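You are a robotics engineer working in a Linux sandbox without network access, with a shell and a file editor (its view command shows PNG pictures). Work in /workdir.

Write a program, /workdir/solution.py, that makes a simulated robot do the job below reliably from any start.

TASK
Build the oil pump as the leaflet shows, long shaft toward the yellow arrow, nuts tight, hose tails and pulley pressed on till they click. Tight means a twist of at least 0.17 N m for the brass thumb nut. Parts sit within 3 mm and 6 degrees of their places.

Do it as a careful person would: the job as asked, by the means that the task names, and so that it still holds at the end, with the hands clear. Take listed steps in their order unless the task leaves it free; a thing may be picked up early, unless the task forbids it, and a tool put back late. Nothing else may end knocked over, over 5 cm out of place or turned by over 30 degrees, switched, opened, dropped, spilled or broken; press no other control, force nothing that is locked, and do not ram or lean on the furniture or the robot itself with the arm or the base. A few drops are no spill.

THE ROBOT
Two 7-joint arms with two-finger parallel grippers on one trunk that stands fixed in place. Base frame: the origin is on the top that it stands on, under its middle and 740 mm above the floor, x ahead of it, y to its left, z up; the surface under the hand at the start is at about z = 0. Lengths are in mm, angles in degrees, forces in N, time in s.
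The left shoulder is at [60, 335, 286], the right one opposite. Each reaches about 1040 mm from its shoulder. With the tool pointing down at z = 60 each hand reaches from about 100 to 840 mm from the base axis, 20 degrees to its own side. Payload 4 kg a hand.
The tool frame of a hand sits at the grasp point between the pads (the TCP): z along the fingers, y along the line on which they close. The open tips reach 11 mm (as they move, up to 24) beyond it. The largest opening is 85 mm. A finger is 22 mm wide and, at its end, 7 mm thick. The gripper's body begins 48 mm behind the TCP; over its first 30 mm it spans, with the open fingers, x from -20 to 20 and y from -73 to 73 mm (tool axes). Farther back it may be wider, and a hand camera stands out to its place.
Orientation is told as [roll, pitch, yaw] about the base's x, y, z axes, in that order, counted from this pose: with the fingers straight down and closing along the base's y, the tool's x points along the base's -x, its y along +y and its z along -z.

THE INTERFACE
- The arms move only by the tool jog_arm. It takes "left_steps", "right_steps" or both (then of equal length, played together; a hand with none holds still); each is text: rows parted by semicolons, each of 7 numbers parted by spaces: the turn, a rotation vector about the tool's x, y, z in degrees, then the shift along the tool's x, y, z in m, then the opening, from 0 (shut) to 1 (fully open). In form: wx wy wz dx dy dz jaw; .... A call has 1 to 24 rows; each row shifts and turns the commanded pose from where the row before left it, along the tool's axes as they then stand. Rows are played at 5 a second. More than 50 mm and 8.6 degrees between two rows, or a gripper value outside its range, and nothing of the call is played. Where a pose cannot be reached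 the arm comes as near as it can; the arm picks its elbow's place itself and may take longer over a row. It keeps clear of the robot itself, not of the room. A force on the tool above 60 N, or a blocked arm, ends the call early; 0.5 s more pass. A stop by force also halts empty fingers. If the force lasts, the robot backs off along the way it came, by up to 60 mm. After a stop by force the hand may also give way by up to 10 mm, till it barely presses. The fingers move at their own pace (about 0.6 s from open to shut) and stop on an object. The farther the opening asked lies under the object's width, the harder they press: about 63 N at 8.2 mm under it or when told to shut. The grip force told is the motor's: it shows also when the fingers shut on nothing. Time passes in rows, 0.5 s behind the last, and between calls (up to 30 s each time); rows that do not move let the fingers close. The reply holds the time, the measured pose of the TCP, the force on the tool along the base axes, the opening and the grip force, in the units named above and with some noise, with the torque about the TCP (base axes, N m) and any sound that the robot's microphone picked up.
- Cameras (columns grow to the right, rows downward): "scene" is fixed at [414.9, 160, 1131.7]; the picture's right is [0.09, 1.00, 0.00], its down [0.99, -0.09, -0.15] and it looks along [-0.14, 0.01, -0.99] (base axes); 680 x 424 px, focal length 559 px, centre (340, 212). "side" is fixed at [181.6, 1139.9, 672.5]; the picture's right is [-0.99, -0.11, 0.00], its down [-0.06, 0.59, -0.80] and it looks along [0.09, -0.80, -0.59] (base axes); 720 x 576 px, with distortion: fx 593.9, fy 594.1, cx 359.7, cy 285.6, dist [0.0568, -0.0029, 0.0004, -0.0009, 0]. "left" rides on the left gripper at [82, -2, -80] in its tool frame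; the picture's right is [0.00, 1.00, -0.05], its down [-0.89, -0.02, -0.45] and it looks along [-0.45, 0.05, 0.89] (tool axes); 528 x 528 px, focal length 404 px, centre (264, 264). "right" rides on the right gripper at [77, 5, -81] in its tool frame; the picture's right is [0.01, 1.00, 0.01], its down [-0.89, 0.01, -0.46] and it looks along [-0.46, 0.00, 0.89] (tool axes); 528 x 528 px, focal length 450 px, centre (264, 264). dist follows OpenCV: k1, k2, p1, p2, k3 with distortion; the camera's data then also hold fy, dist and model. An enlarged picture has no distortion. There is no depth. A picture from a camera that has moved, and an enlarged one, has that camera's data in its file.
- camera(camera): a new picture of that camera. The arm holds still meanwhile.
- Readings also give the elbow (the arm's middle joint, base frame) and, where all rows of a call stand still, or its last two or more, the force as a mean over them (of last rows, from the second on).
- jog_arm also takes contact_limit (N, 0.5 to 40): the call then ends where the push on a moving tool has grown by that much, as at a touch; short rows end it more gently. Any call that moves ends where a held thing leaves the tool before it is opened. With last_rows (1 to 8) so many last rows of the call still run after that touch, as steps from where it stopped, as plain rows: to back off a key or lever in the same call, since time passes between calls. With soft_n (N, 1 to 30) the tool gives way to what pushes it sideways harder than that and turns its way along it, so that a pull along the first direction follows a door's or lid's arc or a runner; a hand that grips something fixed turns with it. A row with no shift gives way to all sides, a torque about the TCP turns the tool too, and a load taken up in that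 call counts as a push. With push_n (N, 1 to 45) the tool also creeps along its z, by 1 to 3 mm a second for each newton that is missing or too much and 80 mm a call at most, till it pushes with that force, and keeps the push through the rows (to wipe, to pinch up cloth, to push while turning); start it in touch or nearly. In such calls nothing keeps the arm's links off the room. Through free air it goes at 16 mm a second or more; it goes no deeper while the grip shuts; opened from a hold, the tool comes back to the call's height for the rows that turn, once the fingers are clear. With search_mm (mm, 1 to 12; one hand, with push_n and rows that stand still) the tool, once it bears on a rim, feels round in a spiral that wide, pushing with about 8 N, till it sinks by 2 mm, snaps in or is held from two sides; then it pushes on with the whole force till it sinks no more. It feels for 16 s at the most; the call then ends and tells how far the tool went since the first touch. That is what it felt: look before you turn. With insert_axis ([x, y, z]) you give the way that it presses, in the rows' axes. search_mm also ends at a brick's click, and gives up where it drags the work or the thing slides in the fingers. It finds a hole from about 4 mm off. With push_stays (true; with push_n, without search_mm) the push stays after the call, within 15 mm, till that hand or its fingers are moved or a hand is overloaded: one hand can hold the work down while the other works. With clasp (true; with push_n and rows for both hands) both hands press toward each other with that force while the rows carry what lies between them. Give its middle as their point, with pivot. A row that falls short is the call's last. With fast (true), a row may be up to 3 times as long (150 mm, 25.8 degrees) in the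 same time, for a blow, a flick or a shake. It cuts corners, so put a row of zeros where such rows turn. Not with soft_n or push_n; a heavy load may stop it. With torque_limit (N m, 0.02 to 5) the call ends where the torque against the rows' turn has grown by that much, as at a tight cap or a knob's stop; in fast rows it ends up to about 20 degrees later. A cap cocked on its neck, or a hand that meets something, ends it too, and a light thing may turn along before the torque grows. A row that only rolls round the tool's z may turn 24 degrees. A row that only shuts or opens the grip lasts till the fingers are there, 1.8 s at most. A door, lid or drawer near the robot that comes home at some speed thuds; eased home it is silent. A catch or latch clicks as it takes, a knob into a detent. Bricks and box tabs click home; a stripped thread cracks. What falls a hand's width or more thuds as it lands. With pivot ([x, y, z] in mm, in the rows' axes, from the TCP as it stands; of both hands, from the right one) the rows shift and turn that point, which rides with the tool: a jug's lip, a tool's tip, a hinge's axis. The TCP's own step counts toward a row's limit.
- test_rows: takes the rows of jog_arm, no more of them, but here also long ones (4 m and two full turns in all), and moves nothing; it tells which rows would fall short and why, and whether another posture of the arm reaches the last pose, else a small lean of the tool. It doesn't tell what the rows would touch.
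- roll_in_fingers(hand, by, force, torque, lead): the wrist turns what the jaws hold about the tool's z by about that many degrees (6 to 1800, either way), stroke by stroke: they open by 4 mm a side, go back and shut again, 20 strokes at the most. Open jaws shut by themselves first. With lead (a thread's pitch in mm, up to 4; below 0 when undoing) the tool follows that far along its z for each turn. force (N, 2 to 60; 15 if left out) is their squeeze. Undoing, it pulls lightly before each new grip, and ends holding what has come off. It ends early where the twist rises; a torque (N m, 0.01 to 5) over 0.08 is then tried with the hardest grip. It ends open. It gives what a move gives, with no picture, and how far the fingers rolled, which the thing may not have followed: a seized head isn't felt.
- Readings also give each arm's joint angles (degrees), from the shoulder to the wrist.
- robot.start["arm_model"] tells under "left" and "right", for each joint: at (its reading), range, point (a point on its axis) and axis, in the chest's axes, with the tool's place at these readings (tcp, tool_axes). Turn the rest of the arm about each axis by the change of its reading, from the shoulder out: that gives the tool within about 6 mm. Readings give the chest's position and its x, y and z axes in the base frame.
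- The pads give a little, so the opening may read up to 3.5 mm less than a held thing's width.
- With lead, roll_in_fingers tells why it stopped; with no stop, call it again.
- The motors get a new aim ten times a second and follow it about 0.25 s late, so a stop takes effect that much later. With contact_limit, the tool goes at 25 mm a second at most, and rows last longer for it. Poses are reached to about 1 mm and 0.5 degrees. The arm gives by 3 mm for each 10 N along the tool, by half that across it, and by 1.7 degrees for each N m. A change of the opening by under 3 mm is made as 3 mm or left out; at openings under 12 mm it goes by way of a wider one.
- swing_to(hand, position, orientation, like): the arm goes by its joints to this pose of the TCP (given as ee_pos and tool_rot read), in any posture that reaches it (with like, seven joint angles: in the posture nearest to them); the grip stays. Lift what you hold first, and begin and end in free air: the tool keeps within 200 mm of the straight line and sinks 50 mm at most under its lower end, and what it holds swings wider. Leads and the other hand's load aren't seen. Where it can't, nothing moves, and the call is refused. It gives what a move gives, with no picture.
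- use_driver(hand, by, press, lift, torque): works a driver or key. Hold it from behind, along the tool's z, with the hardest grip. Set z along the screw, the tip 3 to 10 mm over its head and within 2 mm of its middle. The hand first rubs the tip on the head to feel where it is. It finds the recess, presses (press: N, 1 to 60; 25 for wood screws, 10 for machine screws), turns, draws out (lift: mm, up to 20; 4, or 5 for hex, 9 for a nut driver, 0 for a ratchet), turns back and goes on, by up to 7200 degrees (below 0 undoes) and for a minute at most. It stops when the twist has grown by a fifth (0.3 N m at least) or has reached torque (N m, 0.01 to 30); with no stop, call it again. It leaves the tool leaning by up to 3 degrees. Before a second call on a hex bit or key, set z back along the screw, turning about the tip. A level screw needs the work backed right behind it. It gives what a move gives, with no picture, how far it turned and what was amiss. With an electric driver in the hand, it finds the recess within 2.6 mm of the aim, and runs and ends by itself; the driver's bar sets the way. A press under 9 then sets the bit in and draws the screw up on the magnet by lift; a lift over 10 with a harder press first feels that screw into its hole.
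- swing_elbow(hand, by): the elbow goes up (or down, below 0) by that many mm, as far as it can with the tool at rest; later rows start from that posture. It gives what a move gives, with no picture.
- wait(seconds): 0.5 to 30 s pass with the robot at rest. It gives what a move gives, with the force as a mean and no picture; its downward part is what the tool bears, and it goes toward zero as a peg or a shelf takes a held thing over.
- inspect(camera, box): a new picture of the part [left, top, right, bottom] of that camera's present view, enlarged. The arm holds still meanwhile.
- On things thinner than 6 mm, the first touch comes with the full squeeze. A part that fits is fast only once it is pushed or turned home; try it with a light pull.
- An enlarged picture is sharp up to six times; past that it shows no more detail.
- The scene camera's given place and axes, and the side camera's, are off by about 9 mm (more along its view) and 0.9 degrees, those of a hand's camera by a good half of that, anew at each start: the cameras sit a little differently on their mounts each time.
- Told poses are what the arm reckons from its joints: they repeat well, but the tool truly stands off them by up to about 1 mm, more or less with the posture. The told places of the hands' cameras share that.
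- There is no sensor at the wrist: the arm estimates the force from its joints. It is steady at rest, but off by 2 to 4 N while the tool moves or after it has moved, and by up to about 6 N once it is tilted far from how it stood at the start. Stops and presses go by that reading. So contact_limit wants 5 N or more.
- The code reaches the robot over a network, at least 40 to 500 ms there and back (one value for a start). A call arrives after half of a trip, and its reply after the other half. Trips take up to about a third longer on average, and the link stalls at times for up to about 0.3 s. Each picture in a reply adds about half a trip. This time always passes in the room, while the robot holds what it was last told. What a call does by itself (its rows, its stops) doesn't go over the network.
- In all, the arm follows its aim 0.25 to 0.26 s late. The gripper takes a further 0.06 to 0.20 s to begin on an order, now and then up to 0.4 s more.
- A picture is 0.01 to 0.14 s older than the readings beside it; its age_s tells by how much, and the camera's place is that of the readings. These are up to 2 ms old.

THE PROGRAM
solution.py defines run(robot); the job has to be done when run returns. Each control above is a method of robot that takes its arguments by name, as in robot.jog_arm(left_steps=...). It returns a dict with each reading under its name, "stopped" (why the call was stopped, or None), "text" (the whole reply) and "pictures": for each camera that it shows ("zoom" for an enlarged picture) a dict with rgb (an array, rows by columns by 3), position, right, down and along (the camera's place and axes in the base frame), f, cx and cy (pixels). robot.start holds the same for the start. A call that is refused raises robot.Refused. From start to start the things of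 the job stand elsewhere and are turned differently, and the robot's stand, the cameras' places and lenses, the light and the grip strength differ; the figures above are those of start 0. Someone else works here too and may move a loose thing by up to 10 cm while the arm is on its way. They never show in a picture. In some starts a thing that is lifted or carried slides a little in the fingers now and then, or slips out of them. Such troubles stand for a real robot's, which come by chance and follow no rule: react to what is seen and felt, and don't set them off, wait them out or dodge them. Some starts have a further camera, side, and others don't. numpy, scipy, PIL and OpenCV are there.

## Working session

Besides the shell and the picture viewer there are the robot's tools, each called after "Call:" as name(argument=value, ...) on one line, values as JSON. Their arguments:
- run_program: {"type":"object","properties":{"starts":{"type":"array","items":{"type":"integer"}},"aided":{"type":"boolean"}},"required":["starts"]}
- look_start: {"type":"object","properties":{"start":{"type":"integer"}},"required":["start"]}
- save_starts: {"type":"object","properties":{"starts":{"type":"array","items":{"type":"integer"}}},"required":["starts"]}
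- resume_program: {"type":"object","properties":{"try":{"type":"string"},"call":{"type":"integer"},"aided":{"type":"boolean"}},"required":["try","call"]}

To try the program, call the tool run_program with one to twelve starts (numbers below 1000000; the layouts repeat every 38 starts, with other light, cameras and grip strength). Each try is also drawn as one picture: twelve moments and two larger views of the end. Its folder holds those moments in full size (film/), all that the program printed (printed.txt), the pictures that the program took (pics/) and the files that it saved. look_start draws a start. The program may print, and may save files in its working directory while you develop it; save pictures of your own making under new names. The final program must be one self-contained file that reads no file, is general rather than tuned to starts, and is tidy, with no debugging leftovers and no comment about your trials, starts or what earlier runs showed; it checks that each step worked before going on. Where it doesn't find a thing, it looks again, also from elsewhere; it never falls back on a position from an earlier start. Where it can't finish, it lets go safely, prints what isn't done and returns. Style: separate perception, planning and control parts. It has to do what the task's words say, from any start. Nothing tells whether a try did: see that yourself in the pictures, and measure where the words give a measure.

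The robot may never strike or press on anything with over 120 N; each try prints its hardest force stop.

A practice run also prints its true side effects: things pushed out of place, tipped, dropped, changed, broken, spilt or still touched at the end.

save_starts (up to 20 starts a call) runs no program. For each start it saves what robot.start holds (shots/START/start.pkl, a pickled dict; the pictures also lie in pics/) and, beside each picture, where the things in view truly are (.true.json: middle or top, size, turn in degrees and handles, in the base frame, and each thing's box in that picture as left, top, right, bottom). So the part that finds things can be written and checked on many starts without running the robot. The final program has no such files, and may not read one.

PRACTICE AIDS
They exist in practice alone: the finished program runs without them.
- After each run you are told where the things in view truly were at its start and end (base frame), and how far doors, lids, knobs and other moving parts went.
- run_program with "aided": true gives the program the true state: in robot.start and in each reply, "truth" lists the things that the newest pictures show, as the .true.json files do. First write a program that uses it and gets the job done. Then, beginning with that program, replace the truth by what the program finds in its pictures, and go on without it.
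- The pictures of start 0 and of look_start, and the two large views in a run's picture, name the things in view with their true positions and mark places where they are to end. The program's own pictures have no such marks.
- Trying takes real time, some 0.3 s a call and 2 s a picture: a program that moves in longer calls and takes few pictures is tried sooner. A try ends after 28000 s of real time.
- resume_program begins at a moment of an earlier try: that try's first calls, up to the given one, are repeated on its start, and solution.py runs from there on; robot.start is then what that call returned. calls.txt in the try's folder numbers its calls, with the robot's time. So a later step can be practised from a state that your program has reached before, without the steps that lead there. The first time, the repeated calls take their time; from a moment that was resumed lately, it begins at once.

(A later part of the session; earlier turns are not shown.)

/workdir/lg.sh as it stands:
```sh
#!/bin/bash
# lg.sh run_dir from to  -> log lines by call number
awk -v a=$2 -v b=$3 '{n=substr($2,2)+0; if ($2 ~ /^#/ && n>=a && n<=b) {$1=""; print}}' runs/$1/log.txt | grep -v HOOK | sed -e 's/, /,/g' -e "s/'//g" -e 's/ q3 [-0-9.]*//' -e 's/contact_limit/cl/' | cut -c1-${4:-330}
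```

```bash
cd /workdir && ./lg.sh 025_start1059 540 615 200
```

```text
 #540 jog_ l 6 {torque_limit: 0.28} t 1302.5 [277.1,-138.7,93.0] [-0.1,0.0,95.5] F [-1.3,0.7,-0.8] M [-0.45,-0.31,0.0] o 22.0 91.0 stopped in row 2 (left hand): the torque grew by the amount asked =M
 #541 jog_ l 1 t 1304.0 [277.1,-138.7,92.9] [-0.1,0.0,96.2] F [-1.0,0.0,-0.8] M [-0.19,-0.09,-0.02] o 31.6 0.2
 #542 jog_ l 4 t 1305.7 [276.6,-138.9,137.6] [-0.1,0.0,96.7] F [-1.2,-0.6,-0.5] M [-0.12,-0.24,-0.12] o 31.6 0.0
 #543 pump [ 0.75 -0.2 -0.03] score 0.674
 #543 seated nut [-0.01 -0.07 1.36] [ 0.16 -0.06 -0.01] score 0.778
 #543 ===== hose tail (0,32)
 #543 chosen left cost 91.711 direct True open 26.26 width 12.26 tilt 51.024 [ 487.91 -255.46 4.96]
 #544 jog_ l 3 t 1309.7 [276.4,-138.4,187.6] [-0.1,0.0,97.2] F [-1.9,-0.7,-0.2] M [0.08,-0.23,-0.13] o 26.8 0.1
 #545 swin l 1 {position: [311.86,-239.74,187.05],orientation: [4.75,32.15,118.03],like: [64.3,30.7,0.0,98.7,-11.0,18.6,8.4]} t 1313.2 [312.1,-239.4,187.5] [5.0,32.0,118.2] F [-1.0,0.3,0.1] M [-0.31,0
 #546 swin l 1 {position: [416.62,-191.85,187.05],orientation: [-0.0,51.02,138.26],like: [63.8,32.4,0.0,113.2,-50.6,-22.2,34.1]} t 1316.2 [416.9,-192.0,186.8] [-0.2,51.1,137.9] F [-0.3,0.2,0.7] M [-0.
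 #547 jog_ l 5 t 1318.1 [416.4,-191.5,77.6] [-0.1,51.2,138.0] F [-0.6,0.2,2.1] M [-0.26,0.08,-0.08] o 26.8 0.1
 #548 recognise hose tail -> hose tail [ 0.64 -0.17 0. ] ang 0.532 tilt 96.408 score 0.828
 #549 jog_ l 2 {cl: 12} t 1321.0 [437.8,-209.2,56.1] [0.0,50.7,138.1] F [-0.1,0.0,4.1] M [-0.11,0.33,-0.19] o 26.8 0.1
 #550 jog_ l 12 {cl: 9} t 1322.3 [438.3,-209.7,55.9] [-0.2,50.8,137.9] F [0.4,-1.1,1.8] M [-0.12,-0.22,-0.12] o 26.8 0.0 stopped in row 2 (left hand): the force on the tool changed by as much as was a
 #551 jog_ l 1 t 1323.4 [438.1,-210.1,55.9] [-0.1,50.8,137.8] F [0.6,-1.2,1.5] M [-0.12,-0.25,-0.12] o 26.8 0.1
 #552 jog_ l 3 t 1324.9 [417.1,-191.5,76.9] [-0.2,51.0,137.8] F [0.2,0.6,0.7] M [-0.41,0.09,-0.28] o 26.8 0.1
 #552 PRINT Trying again: the hose tail was not gripped.
 #553 jog_ l 6 t 1328.2 [417.0,-190.8,287.2] [-0.1,50.9,138.1] F [-1.2,0.2,1.5] M [-0.18,-0.04,-0.12] o 85.2 0.0
 #554 swin l 1 {position: [356.95,-313.06,287.09],orientation: [23.88,47.06,142.44],like: [63.3,29.1,0.0,94.4,-39.6,6.7,22.2]} t 1332.0 [356.8,-312.8,288.0] [23.7,47.0,142.4] F [0.0,0.5,0.0] M [-0.26,
 #555 swin l 1 {position: [425.23,-234.8,287.09],orientation: [-1.77,17.65,152.57],like: [62.3,42.5,0.0,50.0,11.9,74.1,-37.0]} t 1336.4 [424.9,-234.8,287.1] [-1.8,17.6,152.4] F [-0.2,-0.8,0.7] M [-0.1
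 #556 jog_ l 3 t 1337.9 [425.1,-234.8,273.2] [-1.8,17.6,152.3] F [-1.1,-0.7,0.8] M [-0.15,-0.2,0.02] o 85.2 0.1
 #562 found [(pu,90,-153),(bl,311,-320),(ho,488,-256),(ho,411,-156)]
 #562 chosen left cost 115.702 direct False open 26.26 width 12.26 tilt 6.038 [ 411.26 -156.41 5.01]
 #563 swin l 1 {position: [430.61,-143.59,187.09],orientation: [0.0,6.04,33.52],like: [48.8,45.9,0.0,59.6,-6.2,75.4,99.3]} t 1359.2 [431.0,-143.3,186.9] [-0.1,5.9,33.8] F [-0.2,-0.6,-0.4] M [-0.12,-0.
 #564 jog_ l 4 t 1360.9 [430.6,-143.7,113.5] [0.1,5.9,33.5] F [-1.0,-0.4,-0.6] M [-0.04,-0.14,0.18] o 26.0 0.0
 #565 recognise hose tail -> hose tail [0.31 0.86 0. ] ang 0.427 tilt 95.933 score 0.798
 #566 jog_ l 2 {cl: 12} t 1363.8 [427.7,-144.5,77.9] [0.2,5.9,33.5] F [0.0,-0.5,-0.6] M [-0.12,-0.1,0.1] o 26.0 0.1
 #567 jog_ l 11 {cl: 9} t 1366.9 [422.5,-148.5,24.4] [0.2,5.9,33.5] F [-1.4,-0.3,0.7] M [-0.2,-0.15,0.01] o 26.0 0.0
 #568 jog_ l 1 t 1368.4 [422.7,-148.4,24.7] [0.1,5.9,33.5] F [-1.2,-0.4,0.8] M [-0.2,-0.13,0.01] o 11.6 90.9
 #569 held False [0.07 0.11 0.07] [-0.03 0.23 0.1 ] score 0.739
 #570 jog_ l 6 t 1371.0 [422.9,-148.3,49.8] [0.1,5.9,33.5] F [-1.3,0.3,-0.6] M [-0.22,-0.18,-0.11] o 11.6 90.7
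 #570 put down
 #571 jog_ l 4 t 1374.2 [422.7,-148.5,187.6] [0.1,5.9,33.5] F [-0.1,-0.7,-2.0] M [-0.03,-0.01,0.02] o 11.6 91.0
 #572 swin l 1 {position: [394.47,91.37,187.09],orientation: [-0.55,1.16,124.63],like: [35.5,20.7,0.0,104.9,0.2,53.1,19.8]} t 1379.2 [394.3,91.1,187.1] [-0.6,1.0,124.5] F [-0.9,-0.2,-0.4] M [-0.08,-0.
 #573 swin l 1 {position: [488.39,183.6,187.09],orientation: [-0.0,5.74,-150.0],like: [21.8,24.1,0.0,99.7,5.7,52.8,-55.1]} t 1384.0 [488.5,183.6,187.3] [-0.1,5.7,-150.1] F [-1.5,-1.5,-0.3] M [-0.04,-0
 #574 jog_ l 5 t 1385.8 [488.3,183.7,49.3] [-0.2,5.7,-150.1] F [-1.2,-1.0,-1.0] M [0.05,-0.18,0.0] o 11.6 90.5
 #575 held True [-0.27 0.07 -0.17] [-0.01 -0.02 0.07] score 0.765
 #576 jog_ l 3 {cl: 9} t 1387.9 [488.9,183.2,36.3] [-0.2,5.7,-150.2] F [-1.3,-0.1,1.1] M [-0.12,-0.34,0.16] o 11.6 90.8
 #577 jog_ l 8 {cl: 6} t 1390.3 [488.7,183.2,24.3] [-0.1,5.8,-150.1] F [-1.5,0.1,4.3] M [-0.05,-0.17,0.05] o 11.6 90.7
 #578 jog_ l 1 t 1391.4 [488.7,183.2,24.3] [-0.2,5.7,-150.1] F [-0.5,-0.4,0.8] M [-0.07,-0.14,0.04] o 11.6 90.1
 #579 jog_ l 1 t 1392.6 [488.7,183.1,24.3] [-0.2,5.7,-150.1] F [-0.4,-0.5,0.3] M [-0.07,-0.14,0.03] o 19.6 0.3
 #580 jog_ l 4 t 1394.3 [488.7,183.5,69.4] [-0.1,5.7,-150.1] F [-0.4,0.2,-0.8] M [-0.19,-0.13,0.03] o 19.6 0.1
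 #580 chosen right cost 89.4 direct True open 26.26 width 12.26 tilt 51.0 [500. 190. 5.03]
 #581 jog_ l 13 t 1400.7 [426.5,428.5,369.5] [0.1,-0.2,-84.7] F [-0.1,-0.4,0.4] M [-0.21,-0.2,-0.06] o 19.6 0.1
 #582 swin r 1 {position: [368.03,-458.04,312.01],orientation: [33.62,-10.88,-160.8],like: [9.2,2.8,0.0,113.8,37.1,71.7,-1.4]} t 1405.9 [368.0,-458.0,312.5] [33.5,-10.9,-160.9] F [2.8,-1.0,0.2] M [0.2
 #583 swin r 1 {position: [395.96,-295.56,285.6],orientation: [51.9,28.47,-147.38],like: [55.8,5.5,0.0,137.5,66.9,65.8,-83.4]} t 1411.1 [396.0,-295.8,285.9] [51.9,28.4,-147.4] F [4.8,-1.0,-1.2] M [-0.
 #584 swin r 1 {position: [458.57,-51.22,213.43],orientation: [28.79,52.2,-139.77],like: [61.1,23.9,0.0,133.9,108.7,47.4,-134.4]} t 1414.7 [458.0,-51.3,213.2] [28.9,51.9,-139.8] F [3.7,-2.2,0.3] M [0.
 #585 swin r 1 {position: [417.28,142.24,187.09],orientation: [0.0,51.0,-150.0],like: [66.9,30.7,0.0,117.1,112.3,30.2,-140.6]} t 1416.7 [417.8,142.6,186.7] [0.0,51.1,-150.2] F [3.0,-0.6,-1.3] M [0.31,
 #586 jog_ r 5 t 1418.6 [416.9,141.9,77.2] [0.0,51.1,-150.1] F [3.9,-1.2,-1.5] M [0.17,0.42,0.68] o 26.0 0.1
 #587 recognise hose tail -> hose tail [-0.8 0.04 -0. ] ang 0.679 tilt 96.445 score 0.773
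 #588 jog_ r 2 {cl: 12} t 1421.5 [439.3,156.4,55.0] [-0.3,51.4,-150.4] F [1.5,0.5,-1.5] M [0.03,-0.1,0.29] o 26.0 0.0
 #589 jog_ r 12 {cl: 9} t 1424.7 [476.7,177.1,20.5] [-0.3,51.4,-150.4] F [0.2,0.2,0.3] M [-0.09,0.07,0.23] o 26.0 0.1
 #590 jog_ r 1 t 1426.2 [476.9,177.0,20.4] [-0.3,51.4,-150.4] F [0.2,0.0,0.3] M [-0.08,0.06,0.23] o 11.6 91.2
 #591 held False [ 0.24 -0.05 -0.43] [ 0.05 -0.51 -0.05] score 0.683
 #592 jog_ r 6 t 1428.9 [476.9,177.1,45.7] [-0.3,51.4,-150.4] F [3.1,-1.0,-1.5] M [0.19,0.45,0.31] o 11.6 90.6
 #593 jog_ r 24 t 1434.7 [290.8,-102.6,138.7] [0.2,-44.5,137.7] F [3.0,-2.0,1.0] M [0.3,0.27,0.1] o 11.6 90.1
 #594 jog_ r 2 t 1436.0 [290.0,-102.4,124.1] [0.4,-44.4,137.6] F [3.1,-1.7,3.1] M [0.17,-0.01,0.32] o 11.6 90.8
 #595 held True [-0.38 0.39 -0.3 ] [-0.07 -0.01 0.24] score 0.653
 #596 jog_ r 3 t 1439.0 [290.2,-102.4,110.5] [-0.2,-44.6,138.6] F [2.1,-1.2,1.0] M [0.13,0.0,0.09] o 11.6 90.4
 #597 pump [-0.11 0.16 1.78] score 0.551
 #598 jog_ r 1 {cl: 10} t 1440.9 [290.5,-102.4,108.0] [-0.2,-44.7,138.0] F [1.3,-0.7,1.0] M [0.03,-0.15,0.22] o 11.6 90.6
 #599 jog_ r 5 {cl: 8} t 1442.8 [289.9,-103.3,95.0] [-0.3,-44.8,138.2] F [1.7,-0.6,6.9] M [0.24,0.35,0.28] o 11.6 90.9
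 #600 jog_ r 1 t 1443.9 [289.8,-103.3,95.3] [-0.2,-44.7,138.1] F [1.6,0.4,2.6] M [0.21,0.31,0.3] o 11.6 90.7
 #601 jog_ r 2 t 1445.1 [289.4,-102.3,93.9] [-0.5,-44.9,138.3] F [1.5,2.1,8.9] M [0.36,0.34,0.21] o 11.6 91.0 heard: snap
 #602 jog_ r 1 t 1446.2 [289.4,-102.3,93.9] [-0.5,-44.9,138.3] F [0.4,0.3,1.5] M [0.35,0.39,0.26] o 11.6 90.6
 #602 lowered True [ 0.78 32.41 22.05]
 #603 jog_ r 1 t 1447.5 [290.0,-102.7,93.7] [-0.5,-44.9,138.3] F [0.7,-1.4,1.1] M [0.41,0.18,0.06] o 19.6 0.0
 #604 jog_ r 4 t 1449.2 [290.5,-103.2,138.5] [-0.5,-44.9,138.3] F [1.0,-0.5,-0.3] M [0.16,0.38,-0.12] o 19.2 0.0
 #605 pump [0.07 0.04 0.18] score 0.564
 #605 seated hose tail [-0.01 0.13 -0.09] [-0.13 -0.01 -0.81] score 0.82
 #605 ===== hose tail (0,-32)
 #605 chosen left cost 128.146 direct True open 26.26 width 12.26 tilt 51.062 [ 488.1 -255.9 6.28]
 #606 jog_ r 14 t 1456.4 [388.6,-520.6,370.2] [-0.2,0.1,150.0] F [2.0,1.6,-0.5] M [-0.04,0.61,0.0] o 19.6 0.1
 #607 jog_ l 21 t 1461.4 [416.3,-191.9,78.4] [-0.4,51.0,137.5] F [0.2,0.8,0.6] M [-0.38,-0.08,-0.18] o 26.4 0.0
 #608 recognise hose tail -> hose tail [ 1.07 -0.13 -0. ] ang 1.012 tilt 97.072 score 0.824
 #609 jog_ l 2 {cl: 12} t 1464.3 [438.1,-209.7,56.5] [0.1,51.1,137.9] F [-0.9,-0.2,7.3] M [0.16,0.43,-0.06] o 26.4 0.0
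 #610 jog_ l 12 {cl: 9} t 1465.7 [439.8,-210.4,54.9] [-0.1,51.1,137.7] F [0.9,-0.8,2.1] M [-0.06,0.02,-0.12] o 26.4 0.1 stopped in row 2 (left hand): the force on the tool changed by as much as was as
 #611 jog_ l 1 t 1466.8 [440.3,-210.5,55.7] [0.4,51.5,138.3] F [1.9,-0.5,4.4] M [0.12,0.18,-0.36] o 26.4 0.0
 #612 jog_ l 3 t 1468.3 [416.1,-190.8,75.3] [0.2,52.1,138.3] F [-1.0,0.9,-0.1] M [-0.5,-0.19,-0.1] o 26.4 0.0
 #612 PRINT Trying again: the hose tail was not gripped.
 #613 jog_ l 14 t 1472.2 [444.4,-215.8,273.4] [-1.7,17.9,122.6] F [-0.2,-1.8,-0.5] M [-0.12,-0.13,0.06] o 85.2 0.0
```

```bash
cd /workdir && ./lg.sh 025_start1060 258 282 220; ls runs/025_start1060 | grep -E 'd2[67]'
```

```text
 #258 pump [ 0.18 0.02 -0.2 ] score 0.572
 #258 seated short gear [ 0.01 -0.01 -0.1 ] [-0.1 0.01 -0.15] score 0.818
 #258 ===== cover (0,0)
 #258 chosen left cost 175.676 direct True open 75.551 width 61.551 tilt 30.0 [ 283.24 -232.3 5.95]
 #259 jog_ r 11 t 433.1 [426.9,-231.9,370.0] [-0.1,0.0,114.7] F [0.7,-0.3,0.2] M [0.07,0.08,-0.13] o 19.9 0.2
 #260 jog_ l 19 t 437.6 [263.2,-183.4,103.8] [0.1,29.9,111.7] F [1.0,-1.5,1.1] M [0.08,0.33,0.02] o 76.0 0.2
 #261 recognise cover -> cover [-1.86 -0.75 0.08] ang 0.055 tilt 0.002 score 0.594
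 #262 jog_ l 2 {cl: 12} t 440.7 [267.9,-199.4,71.4] [0.1,29.8,111.7] F [-0.2,-1.8,1.3] M [0.33,0.32,0.04] o 76.0 0.1
 #263 jog_ l 11 {cl: 9} t 443.6 [278.1,-225.3,23.4] [0.1,29.8,111.7] F [-0.8,-0.7,0.9] M [0.03,0.23,0.22] o 76.0 0.0
 #264 jog_ l 1 t 445.2 [278.2,-225.4,23.9] [0.1,29.8,111.7] F [0.2,-0.6,1.6] M [0.27,0.22,0.04] o 61.6 45.5
 #265 held False [ 0.43 -0.06 -1.21] [ 0.02 -0.3 0.08] score 0.608
 #265 held False [ 0.56 -0.16 -1.09] [ 0.17 -0.31 -0.22] score 0.61
 #266 jog_ l 6 t 447.5 [278.6,-225.1,48.4] [0.1,29.8,111.7] F [1.0,-0.2,-0.8] M [0.13,0.36,0.09] o 61.6 46.1
 #267 jog_ l 5 t 449.6 [278.4,-224.8,216.6] [0.1,29.9,111.7] F [0.2,-0.8,-1.0] M [0.26,0.12,-0.08] o 61.6 45.9
 #268 swin l 1 {position: [277.45,-175.34,216.53],orientation: [0.85,36.24,109.8],like: [64.1,19.4,0.0,114.1,-23.2,11.4,27.7]} t 452.1 [278.2,-175.1,216.6] [1.2,36.0,110.0] F [0.7,-0.5,-1.0] M [0.0,0.17,-0.24] o 61.6 45.
 #269 REFUSED swing_to it found no way there; nothing moved
 #270 jog_ l 15 t 456.1 [520.5,-1.6,152.7] [0.0,29.9,95.0] F [-0.5,0.2,-0.1] M [0.05,0.08,0.01] o 61.6 45.4
 #271 held True [-0.08 0.23 -0.07] [-0.03 0.01 -0.05] score 0.593
 #272 jog_ l 3 t 459.2 [519.8,-2.1,138.8] [0.1,29.9,95.0] F [-0.3,-1.3,-0.4] M [0.13,0.17,0.07] o 61.6 45.7
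 #273 pump [0. 0. 0.] score 0.0
 #274 jog_ l 1 {cl: 10} t 460.5 [519.8,-2.1,133.4] [0.1,29.9,95.1] F [0.2,-1.3,0.0] M [0.12,0.25,0.01] o 61.6 45.8
 #275 jog_ l 20 {cl: 8} t 465.2 [519.5,-2.0,78.0] [0.1,29.9,94.9] F [-1.5,0.9,3.1] M [0.34,0.08,-0.01] o 61.6 46.1
 #275 lowered True [ 0.59 0.16 19.84]
 #276 jog_ l 1 t 466.1 [519.6,-1.9,78.0] [0.0,29.9,95.0] F [0.5,-0.7,0.2] M [0.13,0.47,-0.06] o 61.6 45.9
 #277 jog_ l 1 t 467.3 [518.9,-2.7,78.1] [0.0,29.9,95.0] F [0.0,-0.7,-0.3] M [0.07,0.28,0.06] o 69.8 0.0
 #278 jog_ l 4 t 468.8 [519.4,-3.0,123.2] [0.0,29.8,94.9] F [-0.1,-2.1,1.1] M [0.2,0.27,0.03] o 69.8 0.0
 #279 pump [ 0.34 -0.43 0.1 ] score 0.777
 #279 askew [ 0.21 -0.6 49.21] [-16.32 -1.06 -0.42] score 0.184
 #279 seated cover [0.01 0.24 0.99] [-0.15 0.14 0.22] score 0.52
 #279 ===== nut (50,34)
 #279 chosen right cost 15.193 direct True open 38.899 width 24.899 tilt 0.0 [281.73 138.18 1.99]
 #280 jog_ l 17 t 476.6 [289.9,329.2,369.5] [0.1,0.2,-179.9] F [0.3,-0.1,1.8] M [0.01,0.18,-0.05] o 69.8 0.0
 #281 jog_ r 13 t 479.9 [281.4,137.7,114.9] [-0.1,0.1,120.0] F [0.1,-0.2,1.1] M [0.02,0.02,0.08] o 38.6 0.0
 #282 recognise nut -> nut [-0.35 -0.41 0. ] ang 0.008 tilt 0.0 score 0.875
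d261_cover_loose.jpg
d265_cover_held.jpg
d271_cover_held.jpg
d273_pump.jpg
d279_askew.jpg
d279_cover_seat.jpg
d279_pump.jpg
```

```bash
cd /workdir && cat src/40_kin.py && sed -n 1,140p src/50_plan.py
```

```text
# ======================================================================================
# Planning
# ======================================================================================

COLUMN, UPPER_ARM = 9, 17      # an arm's spheres up to these cover its column, and its upper arm and elbow


class Kinematics:
    """One arm's chain: roll and pitch joints by turns, straight up when all read zero."""

    def __init__(self, start, hand):
        model = start["arm_model"][hand]
        chest = pose(start["chest position"], np.array(start["chest axes"], float).T)
        points = apply(chest, model["point"])
        axes = unit(np.array(model["axis"], float) @ chest[:3, :3].T)
        undo = np.eye(4)
        self.points, self.axes = np.zeros((7, 3)), np.zeros((7, 3))
        for k, reading in enumerate(model["at"]):
            self.points[k], self.axes[k] = apply(undo, points[k]), undo[:3, :3] @ axes[k]
            undo = undo @ self._about(points[k], axes[k], -reading)
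        self.tool = undo @ chest @ pose(model["tcp"], np.array(model["tool_axes"], float).T)
        self.limits = np.array(model["range"], float)
        self.signs = np.sign([axis[1 if k % 2 else 2] for k, axis in enumerate(self.axes)])
        self.shoulder = np.array([*self.points[0, :2], self.points[1, 2]])
        self.upper, self.fore = np.diff(self.points[[1, 3, 5], 2])
        self.hand = self.tool[2, 3] - self.points[5, 2]
        self.sideways = self.points[5, 1] - self.points[0, 1]

    @staticmethod
    def _about(point, axis, angle):
        rotation = turn(axis * angle)
        return pose(point - rotation @ point, rotation)

    def forward(self, joints):
        """The tool's pose, and a point on each joint's axis, and the axes."""
        frame, points, axes = np.eye(4), [], []
        for point, axis, angle in zip(self.points, self.axes, joints):
            points.append(apply(frame, point))
            axes.append(frame[:3, :3] @ axis)
            frame = frame @ self._about(point, axis, angle)
        return frame @ self.tool, np.array(points), np.array(axes)

    def posture(self, tool):
        """Joint angles with the elbow up for a tool pose; the stretched arm's if it is too far."""
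        wrist = tool[:3, 3] - self.hand * tool[:3, 2] - self.shoulder
        out = np.sqrt(max(wrist[0] ** 2 + wrist[1] ** 2 - self.sideways ** 2, 1.0))
        swing = heading(wrist) - np.degrees(np.arctan2(self.sideways, out))
        cosine = (out ** 2 + wrist[2] ** 2 - self.upper ** 2 - self.fore ** 2) / (2 * self.upper * self.fore)
        bend = np.arccos(np.clip(cosine, -1, 1))
        lean = np.arctan2(out, wrist[2]) - np.arctan2(self.fore * np.sin(bend), self.upper + self.fore * np.cos(bend))
        forearm = turn(Z * swing) @ turn(Y * np.degrees(lean + bend))
        rest = forearm.T @ tool[:3, :3] @ self.tool[:3, :3].T
        roll, pitch = heading(rest[:, 2]), np.degrees(np.arccos(np.clip(rest[2, 2], -1, 1)))
        spin = heading([-rest[2, 0], rest[2, 1]])
        if abs(roll) > 125:
            roll, pitch, spin = roll + 180, -pitch, spin + 180
        return wrap(self.signs * np.array([swing, np.degrees(lean), 0, np.degrees(bend), roll, pitch, spin]))

    def margin(self, joints):
        """Degrees to spare at the tightest joint; the rolls need room for the elbow's drift."""
        below = joints - self.limits[:, 0] - (10, 5, 10, 16, 20, 6, 22)
        above = self.limits[:, 1] - joints - (10, 5, 10, 4, 20, 6, 22)
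        return min(below.min(), above.min())

    def overreach(self, joints):
        """By how many degrees the elbow is too straight, or the wrist too bent."""
        return max(self.limits[3, 0] + 10 - joints[3], abs(joints[5]) + 4 - self.limits[5, 1])

    def trespass(self, tool):
        """How near the hand and the forearm come to the axis of the other arm's column."""
        wrist = apply(tool, (0, 0, -self.hand))
        points = np.vstack([np.linspace(self.shoulder, wrist, 9), apply(tool, [(40, 0, -100), (0, 0, -45)])])
        return np.linalg.norm((points - self.shoulder * (1, -1, 1))[:, :2], axis=1).min()

    def follow(self, joints, tools):
        """The postures that the least joint motion gives along a path of tool poses."""
        postures = []
        for goal in tools:
            for _ in range(2):
                tool, points, axes = self.forward(joints)
                jacobian = np.vstack([np.cross(axes, tool[:3, 3] - points).T / 1000, axes.T])
                error = np.r_[(goal[:3, 3] - tool[:3, 3]) / 1000,
                              np.radians(turn_vector(goal[:3, :3] @ tool[:3, :3].T))]
                step = jacobian.T @ np.linalg.solve(jacobian @ jacobian.T + 1e-5 * np.eye(6), error)
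                joints = joints + np.degrees(step)
            postures.append(joints)
        return postures

    def keeps_elbow_up(self, joints, tools):
        postures = np.array(self.follow(joints, tools))
        inside = (postures > self.limits[:, 0] + 3) & (postures < self.limits[:, 1] - 3)
        return inside.all() and abs(postures[:, 2]).max() < 40 and abs(postures[-1, 2]) < 25

    def spheres(self, joints):
        """Centres and radii of spheres that cover the arm from its foot to the fingertips."""
        tool, points, _ = self.forward(joints)
        corners = [self.shoulder * (1, 1, 0), self.shoulder, points[3], points[5], apply(tool, (0, 0, -150))]
        links = [np.linspace(a, b, n, endpoint=False) for a, b, n in zip(corners, corners[1:], (6, 8, 6, 3))]
        hand = apply(tool, [(20, 0, -150), (70, 0, -100), (0, 0, -90), (0, 0, -45), (0, 0, 0)])
        return np.vstack(links + [hand]), np.r_[np.full(23, 52.0), 65, 32, 72, 72, 50]


class Scene:
    """What is known of the bench: the pump as built so far, the loose parts and the rest."""

    def __init__(self, pump, shoulders):
        self.pump = pump
        self.mast = mast()
        self.fixed = self.mast + [column(shoulder) for shoulder in shoulders]
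        self.relief = Relief(pump.middle)
        self.loose = []
        self.upset = set()    # kinds of which one may have fallen over
        self.doubts = []      # places where a part was expected and not got
        self.fitted = {}      # (kind, place): pose in the pump's nominal frame

    @property
    def bench(self):
        return self.pump.world((0, 0, -BASE_HEIGHT))[2]

    def anchor(self, frame):
        """Puts the pump at this pose, and what lies on the bench at the height that goes with it."""
        for body in self.loose:
            body.pose = shifted(body.pose, Z * (frame[2, 3] - self.pump.pose[2, 3]))
        self.pump = self.pump.at(frame)

    def bodies(self, but=None):
        return [body for body in [self.pump] + self.fixed + self.loose if body is not but]

    def seat(self, kind, place, height=None, yaw=0.0):
        """A part at its place in the pump, seated or with its underside at another nominal height."""
        height = PARTS[kind].home if height is None else height
        rotation = self.pump.pose[:3, :3] @ turn(Z * yaw)
        return Body(kind, pose(self.pump.world((*place, height)), rotation), self.pump.scale)

    def built(self):
        return [self.seat(kind, place, yaw=heading(frame[:, 0])) for (kind, place), frame in self.fitted.items()]

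    def lacks(self, kind):
        """How many things of a kind are still about on the bench."""
        return 1 if kind == "block" else sum((kind, place) not in self.fitted for place in PARTS[kind].places)

    def doubted(self, body):
        return sum(np.linalg.norm(body.middle - place) < 15 for place in self.doubts)

    def knows_all(self, kind):
        return sum(body.kind == kind and self.doubted(body) < 2 for body in self.loose) >= self.lacks(kind)

    def ground_along(self, view, pixel):
        """Where a small thing seen at this pixel rests: on the pump, another large thing or the bench."""
        carriers = [self.pump] + [body for body in self.loose if body.reach > 60]
        for height in (COVER_TOP + BASE_HEIGHT, CASE_TOP + BASE_HEIGHT, BASE_HEIGHT,
                       CASE_TOP, BLOCK_HEIGHT, COVER_TOP - CASE_TOP, PLATE_HEIGHT):
            z = self.bench + height * self.pump.scale
            probes = view.at_height(pixel, z + 10) - np.outer((11, 8.5), Z)
            if any(under < 0 < over for under, over in (body.distance(probes) for body in carriers)):
                return view.at_height(pixel, z)
        return view.at_height(pixel, self.bench)

    def yaw_of(self, body):
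        return heading(body.pose[:, 0]) - heading(self.pump.pose[:, 0])

    def build_in(self, kind, place, body):
        self.fitted[kind, place] = pose((*place, PARTS[kind].home), turn(Z * self.yaw_of(body)))
        shape = base_shape()
        for (name, _), frame in self.fitted.items():
            shape.include(SHAPES[name], frame)
        self.pump = Body("base", self.pump.pose, self.pump.scale, shape=shape)

    def clearance(self, tool, opening, but=None, enough=12.0):
        """The room round the hand at this pose, up to `enough`."""
        hand = gripper(tool, opening)
        points = hand.world(hand.shape.surface)
        spare = np.where(hand.shape.surface[:, 2] < -40, 0, enough + 2)
        room = min(enough, (points[:, 2] - self.bench + spare).min())
        for body in self.bodies(but):
            if room > 0 and hand.distance(body.middle[None])[0] < body.reach + room:
                room = min(room, hand.clearance(body))
        return room

    def room(self, points):
        """Each point's distance from the leaflet, the mast, the walls and the like."""
        foot, pole = (body.distance(points) for body in self.mast)
        return np.min([self.relief.room(points - Z * self.bench), foot + 25, pole], 0)

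    def crowding(self, kinematics, joints, berth=15):
        """By how many mm an arm in this posture lacks room."""
        centres, radii = kinematics.spheres(joints)
        lack = radii + berth - self.room(centres)
        return max(0.0, lack[UPPER_ARM:].max(), lack[COLUMN:UPPER_ARM].max() / 4)


def arm_gap(spheres, other_spheres):
    (centres, radii), (other_centres, other_radii) = spheres, other_spheres
    return (np.linalg.norm(centres[:, None] - other_centres, axis=-1) - radii[:, None] - other_radii).min()


@dataclass
class Route:
    goal: np.ndarray
    height: float
    tuck: float
    spheres: tuple            # what the arm sweeps on the way
    cost: float


def plan_route(scene, arm, goal, lowest):
    """The lowest route to a goal that passes over the parts and keeps clear of what is tall."""
    load = arm.load.body.skin[::5] if arm.load else np.zeros((1, 3))
    carried = np.vstack([gripper(pose(), arm.jaw).skin, load])
    path = transit(arm.kinematics, arm.joints, arm.pose, goal, lowest)
    hang = max(-(carried @ tool[2, :3]).min() for tool in path)
    lowest = max(lowest, max(body.skin[:, 2].max() for body in [scene.pump] + scene.loose) + 15 + hang)
    chosen = None
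    for rise, tuck in itertools.product(range(0, 301, 75), (0.0, 0.5, 0.9)):
        cost = rise / 15 + 8 * tuck
        if chosen is None or cost < chosen.cost and (rise == 0 or lowest + rise < 480):
            path = transit(arm.kinematics, arm.joints, arm.pose, goal, lowest + rise, tuck)
            postures = [arm.kinematics.posture(tool) for tool in path]
            for tool, joints in zip(path, postures):
                lacks = (scene.crowding(arm.kinematics, joints), 170 - arm.kinematics.trespass(tool),
                         25 - scene.room(apply(tool, load)).min(), 8 * arm.kinematics.overreach(joints))
                cost += (np.maximum(lacks, 0) ** 2).sum() / 60
            if chosen is None or cost < chosen.cost:
                chosen = Route(goal, lowest + rise, tuck, swept_spheres(arm.kinematics, postures), cost)
    return chosen


def swept_spheres(kinematics, postures):
    spheres = [kinematics.spheres(joints) for joints in postures]
    return (np.vstack([centres[COLUMN:] for centres, _ in spheres]),
            np.concatenate([radii[COLUMN:] for _, radii in spheres]))


def plan_parking(scene, arm, busy):
    """A route for an idle arm to a place that is clear of the room, of the pump and of the spheres `busy`."""
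    kinematics, options = arm.kinematics, []
    azimuths = np.arange(-60, 136, 15) * np.sign(kinematics.shoulder[1])
    for azimuth, radius, spin in itertools.product(azimuths, (230, 300, 380), (-80, 0, 80)):
        place = kinematics.shoulder * (1, 1, 0) + level(azimuth) * radius + Z * 370
        tool = pose(place, turn(Z * (azimuth + 180 + spin)) @ TOOL_DOWN)
        joints = kinematics.posture(tool)
        room = arm_gap(swept_spheres(kinematics, [joints]), busy)
```

```bash
cd /workdir && cat dev/jq.py dev/q6.py; ls runs/025_start1059 | head -30; ls runs/025_start1059/film; ls runs/025_start1059/pics | wc -l; grep -n -E '^ *(549|550|609|610)\b' runs/025_start1059/calls.txt | cut -c1-200
```

```text
import sys,pickle,numpy as np
def calls(run):
    f=open(f'/workdir/runs/{run}/calls.pkl','rb'); out=[]
    while True:
        try: out.append(pickle.load(f))
        except EOFError: return out
if __name__=='__main__':
  a,b=int(sys.argv[2]),int(sys.argv[3]); last={}
  for n,name,k,r in calls(sys.argv[1]):
    if a<=n<=b and name in('jog_arm','swing_to','swing_elbow'):
        h=k.get('hand') or ('left' if 'left_steps' in k else 'right'); q=np.array(r[h+'_joint angles'])
        if h in last and abs(q-last[h]).max()<6: continue
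        last[h]=q
        print(n,name[:3],h[0],k.get(h+'_steps','').count(';')+1,round(r['t']),np.rint(r[h+'_ee_pos']).astype(int),np.rint(r[h+'_tool_rot']).astype(int),'q',np.rint(q).astype(int),'el',np.rint(r[h+'_elbow']).astype(int),(r['stopped'] or '')[:60])
from fake import *
from servo import calls,P
np.set_printoptions(precision=0,floatmode='maxprec')
# crowding actually met during a run
lim=float(sys.argv[1])
for run in sys.argv[2:]:
  c=restore(run,9999); out=[]; sc=c.scene
  for n,name,k,r in calls(run):
    if name in('jog_arm','swing_to'):
        h=k.get('hand') or ('left' if 'left_steps' in k else 'right'); a=c.arms[h]; q=np.array(r[h+'_joint angles'])
        x=sc.crowding(a.kinematics,q)
        if x>lim and not(out and abs(out[-1][1]-x)<8 and n-out[-1][0]<14):
            C,R=a.kinematics.spheres(q); lack=R+15-sc.room(C); lack[:COLUMN]=-99; lack[COLUMN:UPPER_ARM]/=4; i=lack.argmax()
            out.append((n,round(x))); print(run,n,name[:3],h[0],round(x),'sph',i,C[i],'relief' if sc.relief.room(C[i]-Z*sc.bench)<=sc.room(C[i][None])[0]+1e-6 else 'mast',np.array(r[h+'_ee_pos']),np.array(r[h+'_tool_rot']))
calls.pkl
calls.txt
d052_watch.jpg
d059_watch.jpg
d068_watch.jpg
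d072_bush_loose.jpg
d076_bush_held.jpg
d079_bush_held.jpg
d081_pump.jpg
d089_bush_seat.jpg
d089_pump.jpg
d098_bush_loose.jpg
d102_bush_held.jpg
d105_bush_held.jpg
d107_pump.jpg
d121_bush_seat.jpg
d121_pump.jpg
d131_dowel_loose.jpg
d135_dowel_held.jpg
d140_dowel_held.jpg
d142_pump.jpg
d157_dowel_seat.jpg
d157_pump.jpg
d164_dowel_loose.jpg
d168_dowel_held.jpg
d171_dowel_held.jpg
d173_pump.jpg
d189_dowel_seat.jpg
d189_pump.jpg
d196_case_loose.jpg
00_0s.png
01_52s.png
02_132s.png
03_196s.png
04_307s.png
05_427s.png
06_661s.png
07_915s.png
08_1132s.png
09_1325s.png
10_1641s.png
11_1829s.png
418
549:549 1321.0 s jog_arm
550:550 1322.3 s jog_arm
609:609 1464.3 s jog_arm
610:610 1465.7 s jog_arm
```

View /workdir/runs/025_start1059/film/09_1325s.png

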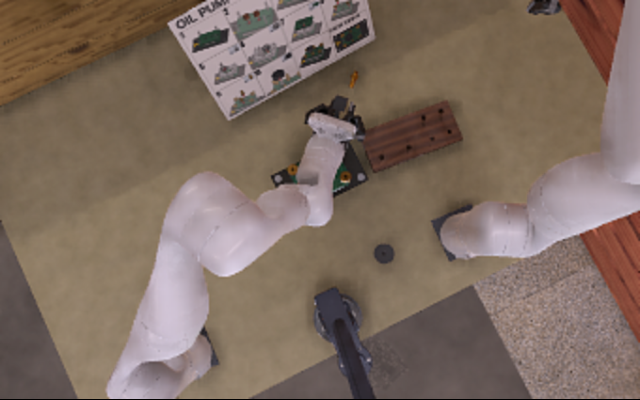

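```bash
cd /workdir && sed -n 140,465p src/50_plan.py
```

```text
        room = arm_gap(swept_spheres(kinematics, [joints]), busy)
        away = np.linalg.norm((place - scene.pump.middle)[:2])
        options.append((scene.crowding(kinematics, joints, 35) ** 2 + 6 * max(0.0, 60 - room) - 0.15 * min(room, 250)
                        - 0.05 * min(away, 400) - 0.03 * min(kinematics.trespass(tool), 800)
                        + abs(joints - arm.joints).max() / 15, tool))
    return plan_route(scene, arm, min(options, key=rating)[1], scene.bench + 225)


def plan_vantage(scene, arm, target, distance, points, weights):
    """(merit, tool pose) of the arm's best place for seeing weighted points round a target."""
    chosen = (-np.inf, None)
    for lean, yaw in itertools.product(leans(20, 38), range(0, 360, 30)):
        rotation = lean @ turn(Z * yaw) @ TOOL_DOWN
        lens = arm.lens.seen_from(pose(target - distance * rotation[:, 2], rotation @ turn(X * -6)))
        tool = lens.pose @ inverse(arm.mount)
        joints = arm.kinematics.posture(tool)
        if arm.kinematics.margin(joints) < 3 or tool[2, 3] < scene.bench + 150:
            continue
        steep = unit(lens.eye - points)[:, 2] ** 2
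        merit = (100 * (weights * steep) @ lens.shows(lens.project(points), 35) / weights.sum()
                 - arm.reluctance(tool) - angle_between(tool[:3, 2], -Z) / 20 - trespass_cost(arm.kinematics, tool))
        if merit > chosen[0]:
            crowding = scene.crowding(arm.kinematics, joints)
            merit -= 3 * crowding if crowding < 15 else np.inf
        if merit > chosen[0] and scene.clearance(tool, WIDEST, enough=40.0) > 39:
            chosen = (merit, tool)
    return chosen


def calibration_poses(scene, kinematics, apart):
    """Tool poses that show the pump's base from three sides, so many degrees apart."""
    centre = scene.pump.pose[:3, 3]
    azimuth, poses = heading(centre - kinematics.shoulder), []
    for spin, distance in ((-apart, 140), (0, 190), (apart, 140)):
        rotations = [turn(level(azimuth + 90) * lean) @ turn(Z * (azimuth + 180 + spin)) @ TOOL_DOWN
                     for lean in range(-40, 41, 5)]
        poses.append(min((pose(centre - distance * rotation[:, 2], rotation) for rotation in rotations),
                         key=lambda tool: reach_cost(kinematics, tool)
                         + scene.crowding(kinematics, kinematics.posture(tool))))
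    return poses


def plan_touch(scene, arm, points, opening, loose=None):
    """(cost, tool pose) of the arm's best way to lay its fingertips on one of these points: the pump's or a loose part's."""
    tip, options = fingertip(opening), []
    for point, spin, lean in itertools.product(points, range(0, 360, 30), range(-40, 41, 10)):
        rotation = turn(Z * (heading(point - arm.kinematics.shoulder) + spin)) @ TOOL_DOWN @ turn(Y * lean)
        corner = (-np.sign(rotation[2, 0].round(3)) * (PAD_HALF - PAD_CORNER), 0, tip - PAD_CORNER)
        tool = pose(point + PAD_CORNER * Z - rotation @ corner, rotation)
        options.append((reach_cost(arm.kinematics, tool) + arm.reluctance(tool) + abs(lean) / 2, tool))
    chosen = (np.inf, None)
    for cost, tool in sorted(options, key=rating):
        if cost + room_cost(9) >= chosen[0]:
            break
        room = scene.clearance(tool, opening, loose, 9) if loose else scene.clearance(shifted(tool, 8 * Z), opening) - 3
        chosen = min(chosen, (cost + room_cost(room) + crowding_cost(scene, arm, tool), tool), key=rating)
    return chosen


def plan_drag(scene, body):
    """Points on top of a hemmed-in part, and the level step that takes the part farthest into the open."""
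    around = np.vstack([circle(body.reach + extra, 0) for extra in (0, 10, 20, 30)]) + body.middle

    def hindrance(step):
        swept = np.vstack([body.skin + share * step + 3 * Z for share in (0.3, 1.0)])
        return 5e-4 * np.linalg.norm(body.middle + step - scene.pump.middle) + sum(
            np.mean(other.distance(around + step) < 0) - min(0.0, other.distance(swept).min()) / 20
            for other in scene.bodies(body))

    def top(offset):
        line = body.middle + offset + np.outer(np.arange(0, body.reach + 1, 0.5), Z)
        return line[np.argmax(body.distance(line) > 0)]

    step = min(18 * level(np.arange(0, 360, 15)), key=hindrance)
    tops = [top(share * step) for share in (0, 0.25, 0.5)]
    return [point for point in tops if point[2] > tops[0][2] - 1], step


def plan_stroke(scene, arm, tool):
    """How far back and how far forward the hand is free to roll about its own axis from this pose."""
    kinematics, ends = arm.kinematics, []
    crowded = max(10.0, scene.crowding(kinematics, arm.joints) + 5)
    for way in (-10, 10):
        joints, angle = arm.joints, 0
        while abs(angle) < 300:
            rolled = tool @ pose(rotation=turn(Z * (angle + way)))
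            joints, hand = kinematics.follow(joints, [rolled])[0], gripper(rolled, 33)
            if (kinematics.margin(joints) < min(-5.0, kinematics.margin(arm.joints) - 2) or abs(joints[2]) > 40
                    or scene.crowding(kinematics, joints) > crowded or min(map(hand.clearance, scene.fixed)) < 12):
                break
            angle += way
        ends.append(angle)
    return ends


def pad_reach(direction, tip):
    """How far a pad reaches from the TCP along a direction in the tool's frame."""
    return (PAD_HALF - PAD_CORNER) * abs(direction[0]) + (tip - PAD_CORNER) * direction[2] + PAD_CORNER


def pinch_pose(body, pinch, rotation, support, zone):
    """The tool pose with this rotation that gets most of the pads on the pinch, and how many mm that is.

    `zone` is the range of the pinch's distance from the pads' middle line, and its greatest depth from their tips.
    """
    tip, point = fingertip(pinch.width * body.scale), body.world(pinch.point)
    x, depth = np.meshgrid(np.arange(zone[0], zone[1] + 0.1, 0.5), np.arange(2, zone[2], 0.25))
    spots = np.stack([x, 0 * x, tip - depth], -1)
    purchase = np.minimum(PAD_HALF - abs(x), depth) + 0.02 * (depth - abs(x))
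    limits = [(-Z, point[2] - support - 1.2 - (pinch.width / 2 + 10) * abs(rotation[2, 1]))]
    inward = body.axis * np.sign(pinch.floor - pinch.point[2])
    beneath = angle_between(inward, rotation[:, 2]) - 90
    if beneath < 5 or pinch.shoulder:
        overhang = pinch.shoulder * np.tan(np.radians(np.clip(beneath, 0, 80)))
        limits.append((inward, (abs(pinch.point[2] - pinch.floor) - overhang) * body.scale))
    for direction, room in limits:
        direction = direction @ rotation
        purchase[pad_reach(direction, tip) - spots @ direction > room] = 0
    spot = np.unravel_index(purchase.argmax(), purchase.shape)
    return pose(point - rotation @ spots[spot], rotation), purchase[spot]


def pinch_poses(body, zone, dearest):
    """(tool pose, width, cost) of the ways to take a loose part, up to a surcharge."""
    support = body.skin[:, 2].min()
    for pinch in PARTS[body.kind].pinches:
        cants = (0, -5, 5, -10, 10)
        if pinch.across:
            closings = [side * body.pose[:3, :3] @ pinch.across for side in (1, -1)]
        elif abs(body.axis[2]) > 0.98:
            closings, cants = unit(np.cross(body.axis, level(np.arange(0, 360, 15)))), (0,)
        else:
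            closings = [side * unit(np.cross(body.axis, Z)) for side in (1, -1)]
        for closing, cant in itertools.product([closing for closing in closings if abs(closing[2]) < 0.6], cants):
            across = unit(np.cross(closing, -Z))
            upright = np.column_stack([across, closing, np.cross(across, closing)])
            lean = np.degrees(np.arctan2(-body.axis @ across, -body.axis @ upright[:, 2]))
            canted = turn(across if pinch.across else body.axis, cant) @ upright
            cost = pinch.surcharge + abs(cant) * (8 if pinch.across else 3)
            for tilt in np.arange(-60, 61, 15) + wrap(lean, 15):
                if abs(tilt) < pinch.most_tilt + 1 and cost <= dearest:
                    tool, purchase = pinch_pose(body, pinch, canted @ turn(Y * tilt), support, zone)
                    if purchase > 2.4:
                        yield tool, pinch.width * body.scale, cost + 3 * max(0.0, 6 - purchase)


def reach_cost(kinematics, tool):
    """How awkward a tool pose, and the way down to it, is for an arm."""
    margin = min(kinematics.margin(kinematics.posture(shifted(tool, offset)))
                 for offset in (0 * Z, HOVER * Z, -HOVER * tool[:3, 2]))
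    if margin < 0:
        return np.inf
    tilt = angle_between(tool[:3, 2], -Z)
    return (0.5 * max(0.0, 25 - margin) + tilt / 3 + tilt ** 2 / 150 + 6 * max(0.0, tilt - 61)
            + trespass_cost(kinematics, tool))


def trespass_cost(kinematics, tool):
    distance = kinematics.trespass(tool)
    return np.inf if distance < 150 else max(0.0, 300 - distance) / 10


def room_cost(room):
    return np.inf if room < 0.5 else 40 / room


def crowding_cost(scene, arm, tool):
    crowding = scene.crowding(arm.kinematics, arm.kinematics.posture(tool))
    return crowding / 3 + crowding ** 2 / 15


def hovering(tool):
    return tool @ pose(-HOVER * Z)


@dataclass
class Grasp:
    cost: float
    arm: object = None
    body: Body = None
    tool: np.ndarray = None   # the tool's pose when it grips
    width: float = 0.0
    opening: float = WIDEST
    direct: bool = False      # whether it leads to the part's seat


def carried_over(tool, planned, seen):
    """A tool pose on a part, moved to where the part is now seen; only a flange's turn about its axis counts."""
    rotation = seen.pose[:3, :3] @ planned.pose[:3, :3].T
    if PARTS[seen.kind].period < 180:
        rotation = turn_onto(planned.axis, seen.axis)
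    return pose(seen.pose[:3, 3], rotation) @ shifted(tool, -planned.pose[:3, 3])


class GraspPlanner:
    """Chooses how to take one loose part, and where to put it: on its seat, or first elsewhere on the bench.

    A choice of goals is a function of the part and the tool's pose on it.  It gives pairs of
    the part at a goal and a function that tells the cost of what then remains to be done.
    """

    def __init__(self, scene, arms, moving, place):
        self.scene, self.arms, self.moving, self.place = scene, arms, moving, place
        self.part = PARTS[moving.kind]
        self.most_skew = 4 if self.part.fit == "thread" else 80      # of the fingers against the part's axis
        self._release_costs, self._onward_costs = {}, {}

    def seat_goals(self, body, tool):
        if angle_between(tool[:3, 2], -body.axis) > self.most_skew:
            return []
        if self.part.period >= 180:
            yaws = np.arange(0, 360, self.part.period)
        else:
            yaws = np.arange(0, 360, 15) - heading(body.pose[:3, :3].T @ tool[:3, 1])
        return [(self.scene.seat(body.kind, self.place, self.part.release, yaw), float) for yaw in yaws]

    def bench_goals(self, body, tool):
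        known = np.array(USUAL_TILTS[body.kind] + ODD_TILTS.get(body.kind, ()))
        now = known[abs(known - angle_between(self.moving.axis, Z)).argmin()]
        tilts = {*USUAL_TILTS[body.kind], now} | ({90} & set(known) if now == 180 else set())
        roll = 90 - heading(body.pose[:3, :3].T @ tool[:3, int(abs(body.axis @ tool[:3, 1]) < 0.7)])
        goals = []
        for spot, tilt, yaw, side in itertools.product(self.spots, tilts, range(0, 360, 30), (0, 180)):
            goal = body.at(pose(spot, turn(Z * yaw) @ turn(Y * tilt) @ turn(Z * (roll + side))))
            goal = resting(goal.at(shifted(goal.pose, spot - goal.middle)), self.scene.bench)
            key = (*spot, tilt, yaw if tilt % 180 else (yaw + roll + side) // 45 if self.part.period >= 180 else 0)
            goals.append((goal, functools.partial(self.onward_cost, goal, key)))
        return goals

    def upright_goals(self, body, tool):
        if angle_between(tool[:3, 2], -body.axis) > 70:
            return []
        return [(resting(body.at(pose(body.middle, turn(Z * yaw))), self.scene.bench), float) for yaw in range(0, 360, 30)]

    def spots(self):
        """Free places on the bench: one handy for each arm, and two for both."""
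        scene, relief, spots = self.scene, self.scene.relief, []
        room = ndimage.distance_transform_edt(relief.bare)[relief.bare] * relief.CELL
        points = relief.grid.points(scene.bench)[relief.bare]
        for body in scene.bodies(self.moving):
            room = np.minimum(room, body.distance(points + 4 * Z))
        room -= self.moving.reach
        cost = np.where(room > 15, 2500 / np.clip(room, 15, 110), np.inf)
        for end in (self.moving.middle, scene.pump.middle):
            cost += np.linalg.norm(points - end, axis=1) / 60
        for arms in [[arm] for arm in self.arms] + [self.arms] * 2:
            stretch = [abs(np.linalg.norm((points - arm.kinematics.shoulder)[:, :2], axis=1) - 480) for arm in arms]
            choice = (cost + (np.max(stretch, axis=0) / 35) ** 2).argmin()
            if np.isfinite(cost[choice]):
                spots.append(points[choice])
                cost[np.linalg.norm(points - points[choice], axis=1) < 70] = np.inf
        return spots

    def onward_cost(self, goal, key):
        """The cost of seating the part from a place on the bench, after standing it up there if need be.

        Where that cannot be done it is high, and more so for more tilt.
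        """
        if key not in self._onward_costs:
            cost, tilt = self.grasp(goal, self.seat_goals).cost, angle_between(goal.axis, Z)
            if np.isinf(cost) and tilt > 10 and USUAL_TILTS[goal.kind] == (0,):
                cost = 120 + self.grasp(goal, self.upright_goals).cost
            self._onward_costs[key] = min(cost, 300 + 3 * tilt)
        return self._onward_costs[key]

    def release_cost(self, arm, tool, width):
        key = (arm.hand, *np.rint(tool[:3, 3] / 2), *np.rint(tool[:3, :3].ravel() * 20))
        if key not in self._release_costs:
            spin = arm.kinematics.posture(tool)[6] * arm.kinematics.signs[6]
            cost = reach_cost(arm.kinematics, tool) + arm.distrust(tool)
            cost += abs(spin + 60) / 12 if self.part.fit == "thread" else abs(spin) / 40
            if np.isfinite(cost):
                cost += room_cost(self.scene.clearance(shifted(tool, 4 * Z), width + 8, self.moving, 4.0))
                cost += crowding_cost(self.scene, arm, tool)
            self._release_costs[key] = cost
        return self._release_costs[key]

    def destination(self, arm, body, tool, width, goals):
        """(cost, goal) of the best goal for a part held in this way."""
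        hold, chosen = inverse(body.pose) @ tool, (np.inf, None)
        for goal, onward in goals(body, tool):
            cost = self.release_cost(arm, goal.pose @ hold, width)
            if cost < chosen[0]:
                chosen = min(chosen, (cost + onward(), goal), key=rating)
        return chosen

    def approach(self, tool, width):
        """(cost, opening) of the best way for the fingers to get round the part."""
        options = []
        for slack, dearer in ((7, 0), (4, 3), (2, 12)):
            opening = min(WIDEST, width + 2 * slack)
            swept = tool @ pose(Z * (fingertip(width) - fingertip(opening)))
            options.append((room_cost(self.scene.clearance(swept, opening, self.moving)) + dearer, opening))
            if options[0][0] < room_cost(6):
                break
        return min(options)

    def grasp(self, body, goals):
        """The best grasp that takes the part to one of the goals; its cost is infinite if there is none."""
        ways = [body]
        if self.part.reversible:
            ways = [way for way in (body, overturned(body, X)) if way.axis[2] > -0.3]
        chosen, at_present = Grasp(np.inf), body is self.moving
        least = room_cost(4) if goals == self.seat_goals else 85 if body.kind == "hose tail" else 20
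        for zone, dearer in (((-9, 9, 12), 0), ((-9, -6, 12), 12), ((6, 9, 12), 12), ((-9, 9, 3), 25)):
            if dearer and (chosen.cost < least + 50 or not at_present):
                break
            options = [Grasp(cost + dearer + reach_cost(arm.kinematics, tool) + arm.reluctance(tool), arm, way, tool, width)
                       for way in ways for tool, width, cost in pinch_poses(way, zone, 100 * at_present)
                       for arm in self.arms]
            for grasp in sorted(options, key=lambda option: option.cost):
                if grasp.cost + room_cost(12) + least >= chosen.cost:
                    break
                if goals == self.seat_goals and angle_between(grasp.tool[:3, 2], -grasp.body.axis) > self.most_skew:
                    continue
                extra, grasp.opening = self.approach(grasp.tool, grasp.width)
                grasp.cost += extra + max(crowding_cost(self.scene, grasp.arm, tool)
                                          for tool in (grasp.tool, hovering(grasp.tool)))
                if grasp.cost + least < chosen.cost:
                    grasp.cost += self.destination(grasp.arm, grasp.body, grasp.tool, grasp.width, goals)[0]
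                    chosen = min(chosen, grasp, key=lambda option: option.cost)
        chosen.direct = goals == self.seat_goals
        return chosen
```

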